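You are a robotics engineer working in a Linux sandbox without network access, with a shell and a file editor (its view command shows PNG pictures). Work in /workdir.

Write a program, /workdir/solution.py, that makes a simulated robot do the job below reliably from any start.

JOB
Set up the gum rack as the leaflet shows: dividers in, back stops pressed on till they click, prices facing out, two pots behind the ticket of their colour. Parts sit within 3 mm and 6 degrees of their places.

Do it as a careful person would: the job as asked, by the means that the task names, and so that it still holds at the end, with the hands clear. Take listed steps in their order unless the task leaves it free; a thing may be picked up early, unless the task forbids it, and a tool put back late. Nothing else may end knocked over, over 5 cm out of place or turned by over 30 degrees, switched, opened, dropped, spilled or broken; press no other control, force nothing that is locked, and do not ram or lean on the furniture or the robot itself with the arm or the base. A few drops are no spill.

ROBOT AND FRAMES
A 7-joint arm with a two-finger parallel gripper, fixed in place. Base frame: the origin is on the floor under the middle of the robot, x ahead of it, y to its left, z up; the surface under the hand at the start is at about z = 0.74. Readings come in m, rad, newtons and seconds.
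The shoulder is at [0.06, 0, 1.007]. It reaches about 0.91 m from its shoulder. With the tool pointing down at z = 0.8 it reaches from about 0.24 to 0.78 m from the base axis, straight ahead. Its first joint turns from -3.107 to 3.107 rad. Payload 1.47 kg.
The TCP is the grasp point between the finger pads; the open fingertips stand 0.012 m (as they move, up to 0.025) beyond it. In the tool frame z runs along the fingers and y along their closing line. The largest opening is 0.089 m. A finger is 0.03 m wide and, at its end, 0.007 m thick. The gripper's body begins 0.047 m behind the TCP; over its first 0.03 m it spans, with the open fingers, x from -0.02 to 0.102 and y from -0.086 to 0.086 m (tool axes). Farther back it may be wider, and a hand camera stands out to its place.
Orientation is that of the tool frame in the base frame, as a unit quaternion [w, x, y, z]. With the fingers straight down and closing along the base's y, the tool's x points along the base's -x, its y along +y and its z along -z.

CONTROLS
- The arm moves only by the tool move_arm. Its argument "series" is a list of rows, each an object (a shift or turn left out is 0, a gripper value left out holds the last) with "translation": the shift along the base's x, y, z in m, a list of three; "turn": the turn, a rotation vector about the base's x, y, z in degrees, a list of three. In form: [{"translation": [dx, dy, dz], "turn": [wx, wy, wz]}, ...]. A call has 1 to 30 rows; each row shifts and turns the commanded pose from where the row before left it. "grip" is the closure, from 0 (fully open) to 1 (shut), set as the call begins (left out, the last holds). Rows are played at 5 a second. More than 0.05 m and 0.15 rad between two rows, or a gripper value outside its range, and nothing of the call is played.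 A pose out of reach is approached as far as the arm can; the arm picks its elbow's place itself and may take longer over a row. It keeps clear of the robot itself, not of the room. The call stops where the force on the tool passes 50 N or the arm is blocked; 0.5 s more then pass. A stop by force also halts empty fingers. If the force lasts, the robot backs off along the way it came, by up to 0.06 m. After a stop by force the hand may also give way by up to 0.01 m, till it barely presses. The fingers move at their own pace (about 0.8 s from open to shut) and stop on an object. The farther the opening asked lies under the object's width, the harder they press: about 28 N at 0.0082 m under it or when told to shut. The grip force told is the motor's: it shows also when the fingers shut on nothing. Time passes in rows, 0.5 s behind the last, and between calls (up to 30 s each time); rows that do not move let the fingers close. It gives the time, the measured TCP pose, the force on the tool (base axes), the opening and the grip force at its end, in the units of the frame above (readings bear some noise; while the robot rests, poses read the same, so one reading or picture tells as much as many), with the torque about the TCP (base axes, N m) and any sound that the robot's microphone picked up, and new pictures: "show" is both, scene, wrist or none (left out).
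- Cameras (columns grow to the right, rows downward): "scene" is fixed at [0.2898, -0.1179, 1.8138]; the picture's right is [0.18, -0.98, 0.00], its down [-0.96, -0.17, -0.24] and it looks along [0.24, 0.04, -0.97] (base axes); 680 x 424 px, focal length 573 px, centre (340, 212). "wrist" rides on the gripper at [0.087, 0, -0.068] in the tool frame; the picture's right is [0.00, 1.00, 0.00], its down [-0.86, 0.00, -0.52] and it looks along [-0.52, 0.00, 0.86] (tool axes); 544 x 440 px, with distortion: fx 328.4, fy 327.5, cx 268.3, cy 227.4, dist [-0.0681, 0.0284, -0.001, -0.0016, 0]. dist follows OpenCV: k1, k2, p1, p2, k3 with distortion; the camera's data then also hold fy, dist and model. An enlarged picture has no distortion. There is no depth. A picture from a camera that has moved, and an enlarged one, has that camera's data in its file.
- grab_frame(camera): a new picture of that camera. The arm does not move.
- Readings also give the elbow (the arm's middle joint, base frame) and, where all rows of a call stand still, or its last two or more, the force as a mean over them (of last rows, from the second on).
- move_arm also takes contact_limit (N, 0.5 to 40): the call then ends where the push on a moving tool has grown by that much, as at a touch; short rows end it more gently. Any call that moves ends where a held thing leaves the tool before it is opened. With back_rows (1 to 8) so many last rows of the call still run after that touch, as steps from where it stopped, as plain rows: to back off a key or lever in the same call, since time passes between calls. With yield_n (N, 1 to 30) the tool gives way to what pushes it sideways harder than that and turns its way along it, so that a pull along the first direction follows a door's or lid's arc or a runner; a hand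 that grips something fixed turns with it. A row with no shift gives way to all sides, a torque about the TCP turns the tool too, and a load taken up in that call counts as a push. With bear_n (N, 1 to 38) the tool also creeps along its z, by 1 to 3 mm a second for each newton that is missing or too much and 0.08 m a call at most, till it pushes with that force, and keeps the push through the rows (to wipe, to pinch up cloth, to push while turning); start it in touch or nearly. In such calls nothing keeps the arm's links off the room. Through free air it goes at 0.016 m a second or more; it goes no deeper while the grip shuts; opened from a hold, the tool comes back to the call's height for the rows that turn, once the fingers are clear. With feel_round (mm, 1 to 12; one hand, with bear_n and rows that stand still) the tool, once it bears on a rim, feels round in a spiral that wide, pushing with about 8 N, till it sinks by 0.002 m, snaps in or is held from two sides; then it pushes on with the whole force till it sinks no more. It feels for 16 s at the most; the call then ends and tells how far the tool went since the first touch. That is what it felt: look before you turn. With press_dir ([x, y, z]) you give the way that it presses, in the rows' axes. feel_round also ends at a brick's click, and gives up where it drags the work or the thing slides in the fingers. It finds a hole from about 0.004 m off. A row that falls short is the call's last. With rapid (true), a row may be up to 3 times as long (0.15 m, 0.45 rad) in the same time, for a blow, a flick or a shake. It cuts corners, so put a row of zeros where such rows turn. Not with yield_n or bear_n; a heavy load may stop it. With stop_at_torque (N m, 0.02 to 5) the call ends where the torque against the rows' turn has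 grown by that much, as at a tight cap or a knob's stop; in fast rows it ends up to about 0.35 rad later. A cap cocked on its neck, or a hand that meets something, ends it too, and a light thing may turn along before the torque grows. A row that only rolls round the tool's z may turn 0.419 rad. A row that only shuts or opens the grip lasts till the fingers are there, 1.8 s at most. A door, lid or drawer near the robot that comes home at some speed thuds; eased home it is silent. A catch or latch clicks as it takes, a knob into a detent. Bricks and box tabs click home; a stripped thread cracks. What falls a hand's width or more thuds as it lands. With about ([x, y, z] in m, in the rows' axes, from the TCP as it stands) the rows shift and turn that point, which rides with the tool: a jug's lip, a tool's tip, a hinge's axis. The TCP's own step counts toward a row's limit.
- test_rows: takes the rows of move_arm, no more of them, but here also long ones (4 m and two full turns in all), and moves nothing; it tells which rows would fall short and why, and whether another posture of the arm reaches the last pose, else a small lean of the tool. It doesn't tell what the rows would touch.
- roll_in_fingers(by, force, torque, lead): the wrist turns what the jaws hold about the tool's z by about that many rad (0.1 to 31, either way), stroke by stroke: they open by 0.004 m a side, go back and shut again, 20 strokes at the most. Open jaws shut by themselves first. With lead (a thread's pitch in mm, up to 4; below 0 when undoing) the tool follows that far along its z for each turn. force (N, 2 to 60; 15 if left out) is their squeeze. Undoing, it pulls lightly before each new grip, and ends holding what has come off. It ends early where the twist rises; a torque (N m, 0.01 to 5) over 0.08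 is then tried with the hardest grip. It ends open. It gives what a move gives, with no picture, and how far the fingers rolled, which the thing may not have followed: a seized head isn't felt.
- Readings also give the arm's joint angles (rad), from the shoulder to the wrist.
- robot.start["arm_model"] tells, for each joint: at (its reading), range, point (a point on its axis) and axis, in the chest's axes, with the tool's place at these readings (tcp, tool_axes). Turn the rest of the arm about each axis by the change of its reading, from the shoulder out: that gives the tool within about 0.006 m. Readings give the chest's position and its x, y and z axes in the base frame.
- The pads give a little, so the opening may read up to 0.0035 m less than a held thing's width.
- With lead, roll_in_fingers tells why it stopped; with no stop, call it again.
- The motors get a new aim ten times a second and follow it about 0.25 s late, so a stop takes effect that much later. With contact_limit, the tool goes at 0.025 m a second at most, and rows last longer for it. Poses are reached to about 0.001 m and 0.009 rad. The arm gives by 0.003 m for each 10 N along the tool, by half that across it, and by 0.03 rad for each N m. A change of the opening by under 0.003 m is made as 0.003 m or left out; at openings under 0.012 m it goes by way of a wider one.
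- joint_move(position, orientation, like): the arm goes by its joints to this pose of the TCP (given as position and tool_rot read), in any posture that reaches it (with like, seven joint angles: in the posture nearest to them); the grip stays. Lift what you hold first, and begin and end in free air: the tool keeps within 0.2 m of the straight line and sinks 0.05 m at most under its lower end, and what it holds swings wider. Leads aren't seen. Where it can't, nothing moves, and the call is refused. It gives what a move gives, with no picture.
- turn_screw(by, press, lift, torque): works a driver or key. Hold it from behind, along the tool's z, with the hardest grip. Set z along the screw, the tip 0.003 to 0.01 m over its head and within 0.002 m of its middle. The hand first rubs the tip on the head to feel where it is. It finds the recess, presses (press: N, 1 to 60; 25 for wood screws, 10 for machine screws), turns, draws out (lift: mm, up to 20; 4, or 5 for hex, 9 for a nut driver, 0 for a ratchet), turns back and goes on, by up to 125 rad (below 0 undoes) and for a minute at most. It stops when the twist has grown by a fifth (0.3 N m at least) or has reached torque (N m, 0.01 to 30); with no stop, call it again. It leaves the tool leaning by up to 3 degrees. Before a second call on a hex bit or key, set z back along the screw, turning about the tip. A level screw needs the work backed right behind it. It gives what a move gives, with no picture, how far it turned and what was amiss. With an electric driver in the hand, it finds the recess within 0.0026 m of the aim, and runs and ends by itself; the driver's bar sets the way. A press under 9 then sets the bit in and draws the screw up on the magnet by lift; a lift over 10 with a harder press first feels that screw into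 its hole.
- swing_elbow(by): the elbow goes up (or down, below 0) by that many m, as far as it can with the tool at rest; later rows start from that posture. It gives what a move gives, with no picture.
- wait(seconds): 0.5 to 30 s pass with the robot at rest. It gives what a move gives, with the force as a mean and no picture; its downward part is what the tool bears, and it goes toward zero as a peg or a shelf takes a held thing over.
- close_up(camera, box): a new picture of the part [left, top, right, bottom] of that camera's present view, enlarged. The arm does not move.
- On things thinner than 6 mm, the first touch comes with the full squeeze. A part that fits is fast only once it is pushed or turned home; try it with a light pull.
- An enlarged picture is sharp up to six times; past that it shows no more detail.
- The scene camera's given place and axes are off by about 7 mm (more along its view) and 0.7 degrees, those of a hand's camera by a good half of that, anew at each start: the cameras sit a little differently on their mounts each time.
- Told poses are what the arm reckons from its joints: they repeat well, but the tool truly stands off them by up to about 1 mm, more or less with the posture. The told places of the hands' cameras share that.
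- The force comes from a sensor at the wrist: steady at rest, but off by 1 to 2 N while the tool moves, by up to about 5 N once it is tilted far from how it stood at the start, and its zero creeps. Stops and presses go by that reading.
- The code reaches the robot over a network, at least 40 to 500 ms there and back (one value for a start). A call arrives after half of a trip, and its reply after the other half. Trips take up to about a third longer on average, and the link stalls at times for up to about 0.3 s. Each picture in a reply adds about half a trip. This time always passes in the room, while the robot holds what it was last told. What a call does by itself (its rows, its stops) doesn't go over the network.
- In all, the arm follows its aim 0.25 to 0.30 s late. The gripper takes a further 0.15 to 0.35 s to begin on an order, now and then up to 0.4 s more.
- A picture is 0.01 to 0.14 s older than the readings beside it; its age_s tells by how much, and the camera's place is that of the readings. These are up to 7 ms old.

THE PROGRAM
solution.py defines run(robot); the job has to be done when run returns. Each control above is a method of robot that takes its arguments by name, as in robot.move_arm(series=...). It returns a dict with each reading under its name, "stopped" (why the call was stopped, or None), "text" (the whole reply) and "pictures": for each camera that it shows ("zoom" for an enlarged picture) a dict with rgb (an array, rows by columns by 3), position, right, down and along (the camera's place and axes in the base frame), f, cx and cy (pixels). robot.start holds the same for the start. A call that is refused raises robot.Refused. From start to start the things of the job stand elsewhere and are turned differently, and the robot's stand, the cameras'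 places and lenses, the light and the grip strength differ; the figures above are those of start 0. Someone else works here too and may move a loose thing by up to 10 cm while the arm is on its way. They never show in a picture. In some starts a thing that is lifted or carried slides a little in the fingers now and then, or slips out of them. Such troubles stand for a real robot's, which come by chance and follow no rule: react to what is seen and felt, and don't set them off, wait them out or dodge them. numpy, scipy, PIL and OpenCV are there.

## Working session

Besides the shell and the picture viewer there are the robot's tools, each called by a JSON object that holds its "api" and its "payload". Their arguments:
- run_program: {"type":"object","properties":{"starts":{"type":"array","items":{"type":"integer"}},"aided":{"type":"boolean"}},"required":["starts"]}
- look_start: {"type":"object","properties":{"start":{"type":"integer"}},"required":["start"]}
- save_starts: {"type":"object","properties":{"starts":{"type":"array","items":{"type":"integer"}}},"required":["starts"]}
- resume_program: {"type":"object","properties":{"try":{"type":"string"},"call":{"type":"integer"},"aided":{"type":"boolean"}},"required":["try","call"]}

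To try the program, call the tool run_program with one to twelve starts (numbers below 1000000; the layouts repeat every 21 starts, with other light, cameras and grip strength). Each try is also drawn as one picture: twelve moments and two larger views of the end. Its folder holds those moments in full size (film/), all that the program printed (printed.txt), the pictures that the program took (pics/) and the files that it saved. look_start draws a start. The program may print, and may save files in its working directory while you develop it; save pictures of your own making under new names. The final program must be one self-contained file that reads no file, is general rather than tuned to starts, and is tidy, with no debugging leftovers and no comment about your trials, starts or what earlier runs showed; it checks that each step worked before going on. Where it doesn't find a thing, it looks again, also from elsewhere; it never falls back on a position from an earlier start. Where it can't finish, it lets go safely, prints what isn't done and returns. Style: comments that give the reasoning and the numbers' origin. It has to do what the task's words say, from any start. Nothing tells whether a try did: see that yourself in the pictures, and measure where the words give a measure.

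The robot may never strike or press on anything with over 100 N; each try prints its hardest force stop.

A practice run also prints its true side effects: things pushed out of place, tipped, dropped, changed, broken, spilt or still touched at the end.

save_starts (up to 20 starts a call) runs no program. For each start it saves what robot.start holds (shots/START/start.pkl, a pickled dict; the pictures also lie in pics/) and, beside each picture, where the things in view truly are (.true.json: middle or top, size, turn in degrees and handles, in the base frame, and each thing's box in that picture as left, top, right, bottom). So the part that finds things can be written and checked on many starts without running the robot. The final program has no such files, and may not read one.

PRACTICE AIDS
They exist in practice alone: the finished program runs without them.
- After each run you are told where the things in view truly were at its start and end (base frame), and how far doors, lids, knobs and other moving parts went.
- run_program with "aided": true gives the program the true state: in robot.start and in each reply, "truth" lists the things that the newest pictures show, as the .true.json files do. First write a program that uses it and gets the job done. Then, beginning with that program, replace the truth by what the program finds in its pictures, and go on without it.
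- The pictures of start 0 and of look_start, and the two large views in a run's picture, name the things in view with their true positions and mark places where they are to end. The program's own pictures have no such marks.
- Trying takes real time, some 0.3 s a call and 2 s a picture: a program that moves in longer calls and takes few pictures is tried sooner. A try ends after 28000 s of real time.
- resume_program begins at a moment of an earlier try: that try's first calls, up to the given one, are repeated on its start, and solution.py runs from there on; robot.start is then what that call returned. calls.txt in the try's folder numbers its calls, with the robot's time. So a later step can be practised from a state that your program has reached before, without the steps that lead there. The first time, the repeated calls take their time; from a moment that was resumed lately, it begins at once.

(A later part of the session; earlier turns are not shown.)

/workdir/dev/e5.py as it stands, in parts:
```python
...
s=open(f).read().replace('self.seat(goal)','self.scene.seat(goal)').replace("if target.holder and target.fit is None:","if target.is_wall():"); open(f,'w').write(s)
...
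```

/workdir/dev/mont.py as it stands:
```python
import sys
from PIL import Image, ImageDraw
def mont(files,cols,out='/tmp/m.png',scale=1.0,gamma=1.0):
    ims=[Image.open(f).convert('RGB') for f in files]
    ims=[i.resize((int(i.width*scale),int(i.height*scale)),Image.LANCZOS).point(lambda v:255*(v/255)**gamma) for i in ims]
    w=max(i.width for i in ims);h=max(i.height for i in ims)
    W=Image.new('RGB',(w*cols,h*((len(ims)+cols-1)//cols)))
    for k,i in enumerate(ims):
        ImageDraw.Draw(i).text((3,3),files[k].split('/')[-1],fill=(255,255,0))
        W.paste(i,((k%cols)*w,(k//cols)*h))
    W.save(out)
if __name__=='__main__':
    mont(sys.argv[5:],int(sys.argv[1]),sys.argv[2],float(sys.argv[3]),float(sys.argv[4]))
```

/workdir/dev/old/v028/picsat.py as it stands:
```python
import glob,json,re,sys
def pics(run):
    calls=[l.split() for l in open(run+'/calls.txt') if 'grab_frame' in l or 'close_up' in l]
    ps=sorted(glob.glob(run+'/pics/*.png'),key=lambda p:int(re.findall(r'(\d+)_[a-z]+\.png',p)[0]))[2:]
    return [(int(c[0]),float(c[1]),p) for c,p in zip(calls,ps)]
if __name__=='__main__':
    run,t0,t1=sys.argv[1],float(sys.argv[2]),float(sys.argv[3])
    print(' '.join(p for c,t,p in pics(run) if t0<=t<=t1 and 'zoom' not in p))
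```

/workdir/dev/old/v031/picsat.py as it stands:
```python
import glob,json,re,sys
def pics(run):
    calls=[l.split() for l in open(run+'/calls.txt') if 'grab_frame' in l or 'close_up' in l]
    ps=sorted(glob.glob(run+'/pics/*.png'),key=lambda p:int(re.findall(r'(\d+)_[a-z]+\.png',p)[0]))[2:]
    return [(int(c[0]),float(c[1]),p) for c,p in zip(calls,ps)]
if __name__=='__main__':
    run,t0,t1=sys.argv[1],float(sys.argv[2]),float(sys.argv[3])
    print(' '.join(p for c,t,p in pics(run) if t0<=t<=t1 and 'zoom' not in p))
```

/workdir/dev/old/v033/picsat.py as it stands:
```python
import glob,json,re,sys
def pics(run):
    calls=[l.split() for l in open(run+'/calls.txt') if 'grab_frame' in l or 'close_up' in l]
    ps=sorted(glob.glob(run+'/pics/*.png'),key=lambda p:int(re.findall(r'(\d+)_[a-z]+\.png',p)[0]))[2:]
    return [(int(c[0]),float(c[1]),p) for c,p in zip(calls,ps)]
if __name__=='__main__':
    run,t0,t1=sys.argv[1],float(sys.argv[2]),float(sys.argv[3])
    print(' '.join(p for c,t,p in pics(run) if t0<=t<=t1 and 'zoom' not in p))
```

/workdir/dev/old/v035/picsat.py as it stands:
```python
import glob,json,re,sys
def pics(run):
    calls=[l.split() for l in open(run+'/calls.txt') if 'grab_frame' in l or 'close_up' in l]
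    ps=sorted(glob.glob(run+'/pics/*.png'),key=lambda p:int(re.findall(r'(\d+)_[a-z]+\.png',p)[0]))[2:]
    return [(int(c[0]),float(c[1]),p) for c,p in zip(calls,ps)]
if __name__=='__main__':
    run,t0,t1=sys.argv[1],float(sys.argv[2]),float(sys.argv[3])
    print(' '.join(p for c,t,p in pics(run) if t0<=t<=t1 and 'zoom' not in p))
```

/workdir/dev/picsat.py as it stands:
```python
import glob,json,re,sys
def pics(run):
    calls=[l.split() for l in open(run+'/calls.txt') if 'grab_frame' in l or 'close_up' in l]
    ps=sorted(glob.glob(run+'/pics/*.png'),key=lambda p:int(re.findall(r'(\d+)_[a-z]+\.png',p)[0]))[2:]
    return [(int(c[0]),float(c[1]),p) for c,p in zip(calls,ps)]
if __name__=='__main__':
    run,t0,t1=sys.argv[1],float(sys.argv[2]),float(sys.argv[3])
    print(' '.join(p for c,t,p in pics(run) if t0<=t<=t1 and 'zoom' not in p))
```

View /workdir/runs/039_start252/film.png

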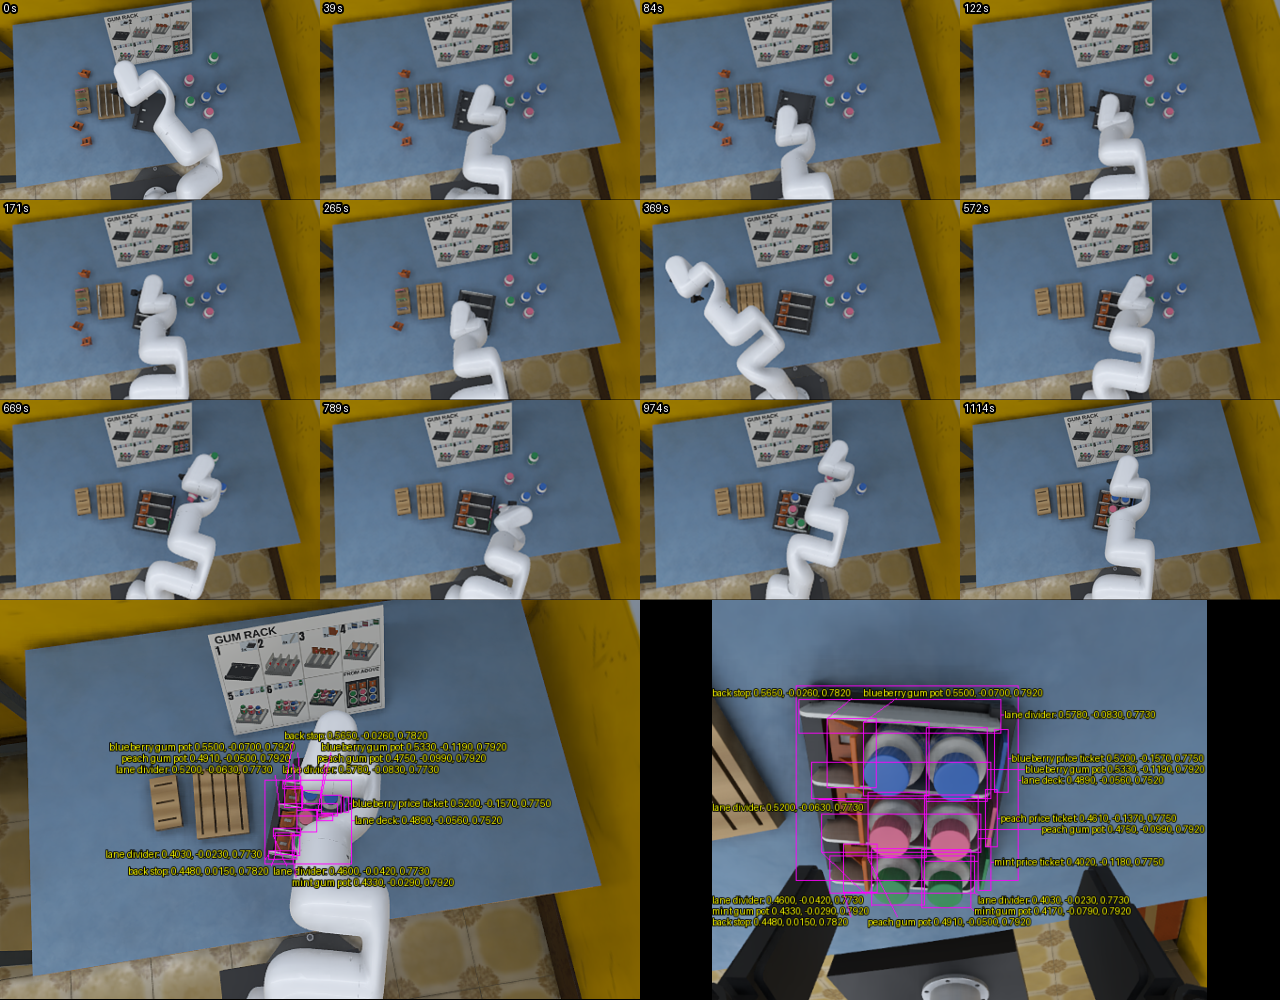

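```bash
cd /workdir/dev; cat > endchk.py <<'EOF'
import sys, numpy as np
# per start: deck x y yaw | dividers (x y)*4 | per colour: ticket x y yaw, pot x y, pot x y | stops (x y)*n
def check(name, line):
    deck, div, m, p, b, st = [np.array(s.split(), float) for s in line.split('|')]
    pts, want, tags = [], [], []
    a = np.radians(deck[2]); R = np.array([[np.cos(a), np.sin(a)], [-np.sin(a), np.cos(a)]])
    def add(tag, xy, places):
        q = R @ (xy - deck[:2]); places = np.array(places, float)
        pts.append(q); want.append(places[np.linalg.norm(places - q, axis=1).argmin()]); tags.append(tag)
    for xy in div.reshape(-1, 2): add('div', xy, [(x, 2.5) for x in (-93, -31, 31, 93)])
    for c, x in zip((m, p, b), (-62, 0, 62)):
        add('tick', c[:2], [(x, -87.5)])
        for xy in c[3:].reshape(-1, 2): add('pot', xy, [(x, 6), (x, -45.8)])
    for xy in st.reshape(-1, 2): add('stop', xy, [(x, 53) for x in (-62, 0, 62)])
    pts, want = np.array(pts), np.array(want)
    assert len({tuple(w) for w in want}) == len(want)
    d = np.linalg.norm(pts - want, axis=1)
    print(name, {t: round(float(max(x for x, u in zip(d, tags) if u == t)), 1) for t in dict.fromkeys(tags)},
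          'ticket yaw off', [float((c[2] - deck[2] + 180) % 360 - 180) for c in (m, p, b)])
for l in sys.stdin:
    if l.strip(): check(*l.split(':'))
EOF
python3 endchk.py <<'EOF'
252: 489 -56 -19|578 -83 520 -63 460 -42 403 -23|402 -118 -19 417 -79 433 -29|461 -137 -19 475 -99 491 -50|520 -157 -19 533 -119 550 -70|448 15 565 -26
253: 461 -78 -18|551 -105 492 -86 373 -46 433 -66|375 -142 -18 389 -102 405 -54|434 -161 -18 464 -73 448 -122|494 -181 -18 506 -140 523 -93|419 -9 537 -47
254: 259 -310 -137|192 -376 238 -333 283 -291 329 -249|245 -204 -137 274 -234 308 -272|198 -245 -137 228 -277 263 -314|153 -289 -137 183 -320 218 -356|249 -391 295 -349
255: 536 22 171|444 34 506 25 566 16 628 7|611 99 172 605 58 597 7|550 109 172 536 16 544 68|488 118 172 482 77 475 27|590 -39 467 -21
256: 528 -65 98|513 27 522 -34 530 -96 537 -157|624 -114 98 583 -121 531 -126|614 -53 98 574 -58 523 -66|607 8 98 566 3 515 -3|484 -133 467 -10
257: 531 -103 0|624 -102 562 -101 500 -101 438 -100|468 -190 -1 468 -149 469 -96|531 -191 0 530 -149 531 -98|592 -193 0 593 -150 593 -98|593 -51 531 -50
258: 622 -56 165|532 -34 592 -50 652 -66 711 -82|705 13 165 693 -28 681 -78|644 29 165 633 -11 621 -61|585 45 165 561 -44 574 5|668 -123 549 -91
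259: 498 -119 -25|584 -156 528 -130 472 -104 415 -77|406 -173 -25 423 -136 445 -88|462 -197 -25 480 -162 501 -114|519 -224 -25 535 -188 557 -141|465 -45 577 -97
260: 432 -54 -168|341 -75 403 -63 463 -49 524 -36|474 45 -168 484 5 495 -47|413 32 -168 423 -9 434 -59|353 19 -168 361 -22 372 -72|504 -92 383 -118
261: 636 57 5|729 68 667 63 605 58 543 52|582 -35 4 578 7 573 59|644 -31 5 639 11 635 63|705 -25 4 701 17 697 68|632 110 694 115
EOF
cd ..; fs=""; for s in 252 253 254 255 256 257 258 259 260 261; do f=$(ls runs/039_start$s/pics/*wrist.png | sort -V | tail -1); fs="$fs $f"; done; python3 dev/mont.py 4 dev/m.png 0.7 0.8 $fs; echo $fs
```

```text
252 {'div': 1.6, 'tick': 2.1, 'pot': 1.5, 'stop': 0.8} ticket yaw off [0.0, 0.0, 0.0]
253 {'div': 1.1, 'tick': 1.2, 'pot': 1.9, 'stop': 0.8} ticket yaw off [0.0, 0.0, 0.0]
254 {'div': 1.0, 'tick': 1.7, 'pot': 1.3, 'stop': 0.8} ticket yaw off [0.0, 0.0, 0.0]
255 {'div': 2.1, 'tick': 0.7, 'pot': 1.7, 'stop': 1.5} ticket yaw off [1.0, 1.0, 1.0]
256 {'div': 1.5, 'tick': 1.1, 'pot': 2.1, 'stop': 1.0} ticket yaw off [0.0, 0.0, 0.0]
257 {'div': 1.5, 'tick': 2.7, 'pot': 1.2, 'stop': 1.0} ticket yaw off [-1.0, 0.0, 0.0]
258 {'div': 0.8, 'tick': 0.8, 'pot': 1.8, 'stop': 0.6} ticket yaw off [0.0, 0.0, 0.0]
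259 {'div': 1.1, 'tick': 1.9, 'pot': 2.0, 'stop': 0.8} ticket yaw off [0.0, 0.0, 0.0]
260 {'div': 1.2, 'tick': 0.9, 'pot': 1.6, 'stop': 1.0} ticket yaw off [0.0, 0.0, 0.0]
261 {'div': 1.2, 'tick': 0.9, 'pot': 1.6, 'stop': 0.9} ticket yaw off [-1.0, 0.0, -1.0]
runs/039_start252/pics/660_wrist.png runs/039_start253/pics/648_wrist.png runs/039_start254/pics/609_wrist.png runs/039_start255/pics/634_wrist.png runs/039_start256/pics/604_wrist.png runs/039_start257/pics/625_wrist.png runs/039_start258/pics/638_wrist.png runs/039_start259/pics/631_wrist.png runs/039_start260/pics/599_wrist.png runs/039_start261/pics/631_wrist.png
```

View /workdir/dev/m.png

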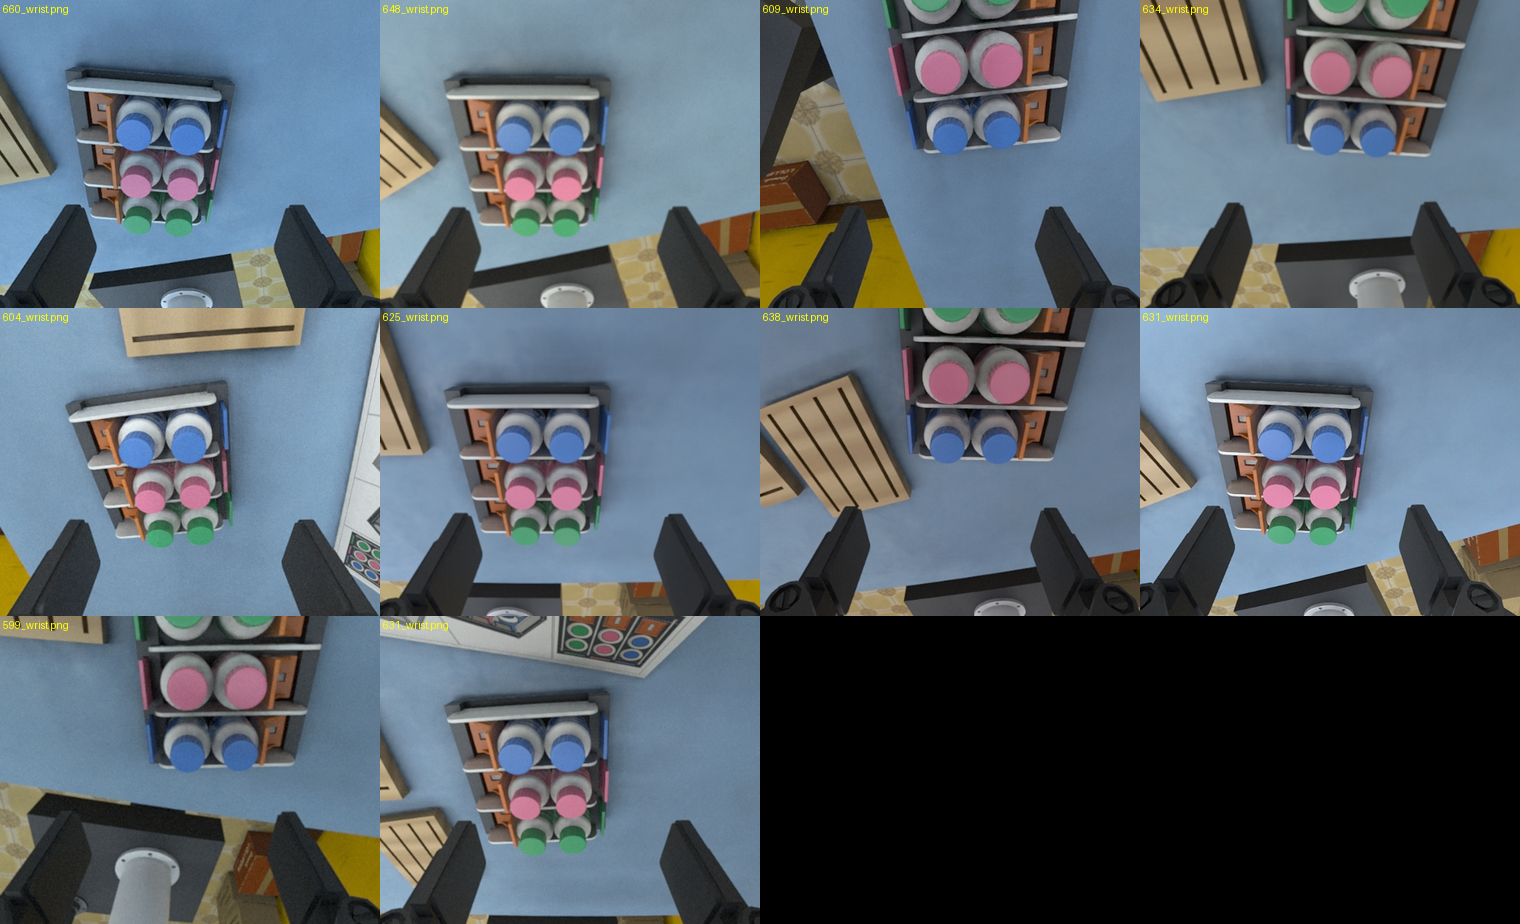

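```bash
cd /workdir/dev; cat > seq.py <<'EOF'
import sys, json, numpy as np
from picsat import pics
for run in sys.argv[1:]:
    ps = pics(run); out = []; cur = ''; t0 = None
    names = ''.join('C' if 'zoom' in p else 'g' for c, t, p in ps)
    # split at held measurements
    i = names.index('CCC') + 3; s = ''
    import re
    for m in re.finditer(r'(g*)((?:gC)+)|(g+)$', names[i:]):
        k = i + m.start()
        s += f" {ps[k][1]:.0f}:{len(m.group(1) or m.group(3) or '')}g{len(m.group(2) or '') // 2}H"
    print(run[-3:], s)
EOF
cd ..; python3 dev/seq.py runs/039_start2{52,53,54,55,56,57,58,59,60,61}
```

```text
252  51:2g2H 88:3g2H 130:3g2H 175:3g2H 218:3g2H 274:2g2H 323:2g2H 369:4g2H 439:6g2H 518:6g2H 591:4g2H 639:9g2H 742:6g2H 839:2g2H 878:3g2H 920:3g2H 967:3g2H 1009:3g2H 1055:13g0H
253  48:2g2H 84:3g2H 131:3g2H 168:3g2H 206:3g2H 258:2g2H 306:3g2H 347:3g2H 402:9g2H 505:6g2H 570:6g2H 635:4g2H 683:3g2H 728:3g2H 768:3g2H 812:3g2H 854:3g2H 898:13g0H
254  69:2g2H 108:3g2H 156:3g2H 205:3g2H 250:5g2H 320:2g2H 368:7g2H 459:4g2H 515:6g2H 584:6g2H 657:4g2H 708:3g2H 755:3g2H 797:3g2H 844:3g2H 888:3g2H 934:13g0H
255  54:2g2H 109:3g2H 162:3g2H 216:3g2H 267:3g2H 334:2g2H 391:3g2H 454:2g2H 509:4g2H 580:6g2H 669:6g2H 747:4g2H 811:5g2H 871:3g2H 922:3g2H 974:6g2H 1058:3g2H 1111:13g0H
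256  15:3g1H 50:2g2H 90:3g2H 128:3g2H 174:3g2H 214:3g2H 272:2g2H 317:2g2H 365:4g2H 418:6g2H 484:6g2H 546:4g2H 590:3g2H 631:3g2H 675:8g2H 745:3g2H 785:3g2H 826:13g0H
257  51:2g2H 97:3g2H 142:3g2H 188:3g2H 241:5g2H 314:3g2H 362:2g2H 422:5g2H 498:4g2H 568:6g2H 640:6g2H 712:4g2H 766:3g2H 816:3g2H 860:3g2H 908:3g2H 957:3g2H 1004:13g0H
258  50:2g2H 90:3g2H 134:3g2H 184:3g2H 230:3g2H 280:2g2H 332:3g2H 378:2g2H 428:4g2H 484:6g2H 549:6g2H 609:4g2H 658:3g2H 702:5g2H 752:3g2H 800:3g2H 845:6g2H 912:13g0H
259  53:2g2H 98:3g2H 151:3g2H 204:3g2H 253:3g2H 311:2g2H 367:2g2H 419:4g2H 477:6g2H 551:6g2H 630:4g2H 684:9g2H 800:5g2H 869:3g2H 917:3g2H 969:3g2H 1016:3g2H 1065:13g0H
260  52:2g2H 95:3g2H 145:3g2H 197:3g2H 249:3g2H 309:2g2H 359:2g2H 422:4g2H 476:6g2H 547:6g2H 613:4g2H 662:3g2H 708:3g2H 760:3g2H 809:3g2H 861:3g2H 911:13g0H
261  48:2g2H 91:3g2H 131:3g2H 177:3g2H 218:3g2H 272:2g2H 319:3g2H 364:2g2H 406:4g2H 471:6g2H 535:6g2H 606:4g2H 653:3g2H 694:3g2H 737:3g2H 779:3g2H 823:3g2H 866:13g0H
```

```bash
cd /workdir; P="python3 dev/picsat.py"; python3 dev/mont.py 6 dev/m.png 0.48 0.8 $($P runs/039_start252 615 835); python3 dev/mont.py 6 dev/m2.png 0.48 0.8 $($P runs/039_start253 400 500) $($P runs/039_start256 674 742)
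```

```text
(no output)
```

View /workdir/dev/m.png

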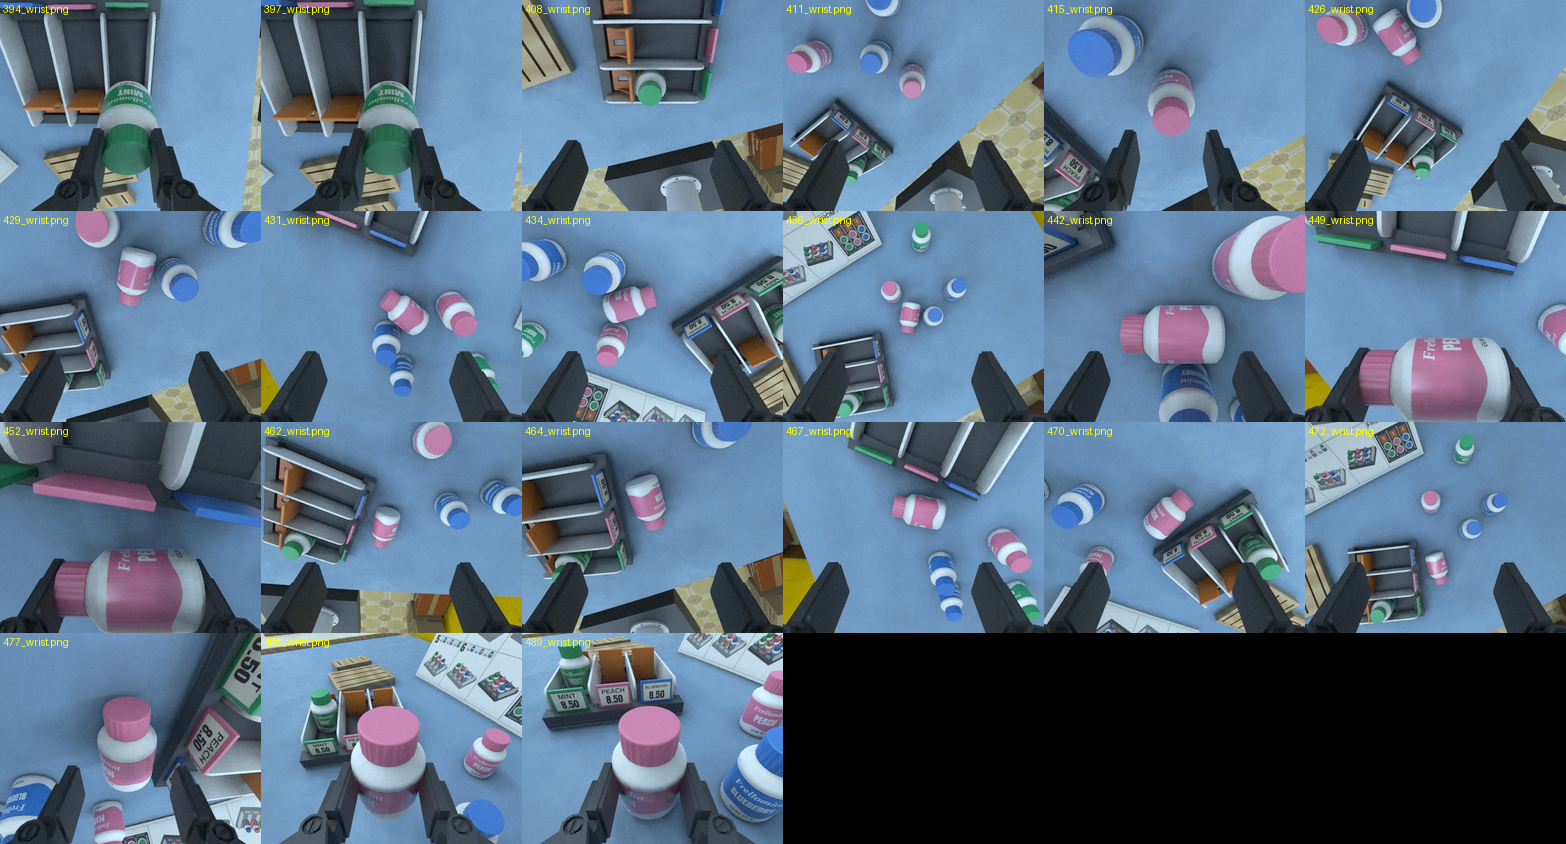

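View /workdir/dev/m2.png

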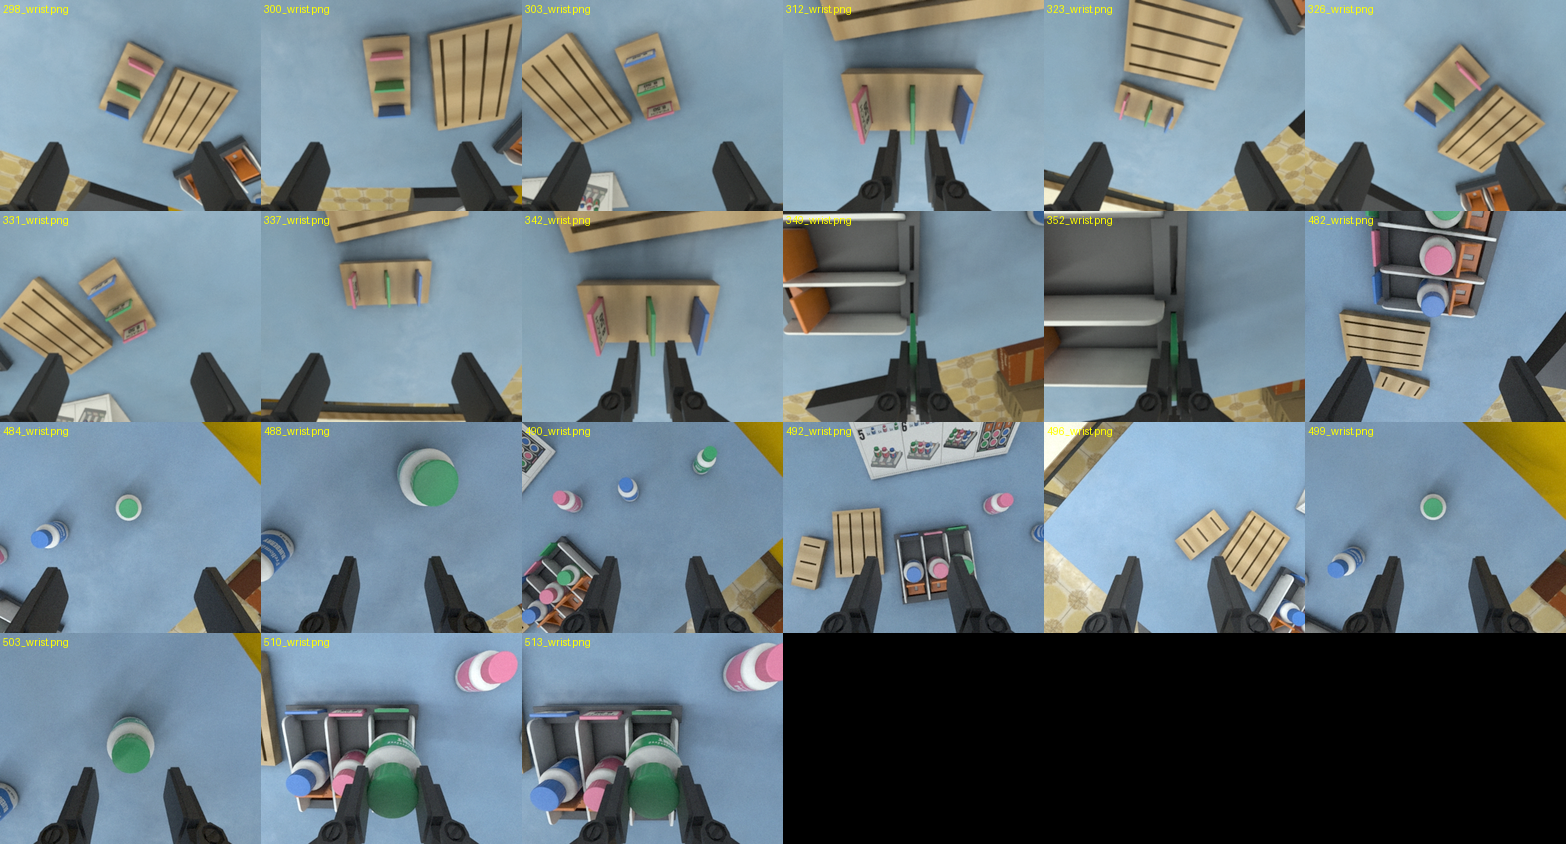

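```bash
cd /workdir; P="python3 dev/picsat.py"; python3 dev/mont.py 7 dev/m.png 0.41 0.8 $($P runs/039_start254 249 315) $($P runs/039_start254 367 455) $($P runs/039_start255 810 868) $($P runs/039_start255 973 1055) ; python3 dev/mont.py 7 dev/m2.png 0.41 0.8 $($P runs/039_start257 240 310) $($P runs/039_start257 421 495) $($P runs/039_start258 701 750) $($P runs/039_start258 844 910); python3 dev/mont.py 7 dev/m3.png 0.41 0.8 $($P runs/039_start259 683 865); awk '$2>415 && $2<450' runs/039_start253/calls.txt | tr '\n' ';'
```

```text
266 419.9 s move_arm;267 421.1 s move_arm;268 422.1 s move_arm;269 423.7 s joint_move;270 424.7 s move_arm;271 426.5 s move_arm;272 426.6 s grab_frame;273 427.7 s move_arm;274 430.3 s move_arm;275 431.7 s move_arm;276 433.3 s move_arm;277 434.9 s move_arm;278 436.1 s move_arm;279 437.7 s move_arm;280 438.8 s move_arm;281 440.8 s move_arm;282 442.0 s move_arm;283 442.0 s grab_frame;284 445.8 s move_arm;285 445.9 s grab_frame;286 449.6 s move_arm;
```

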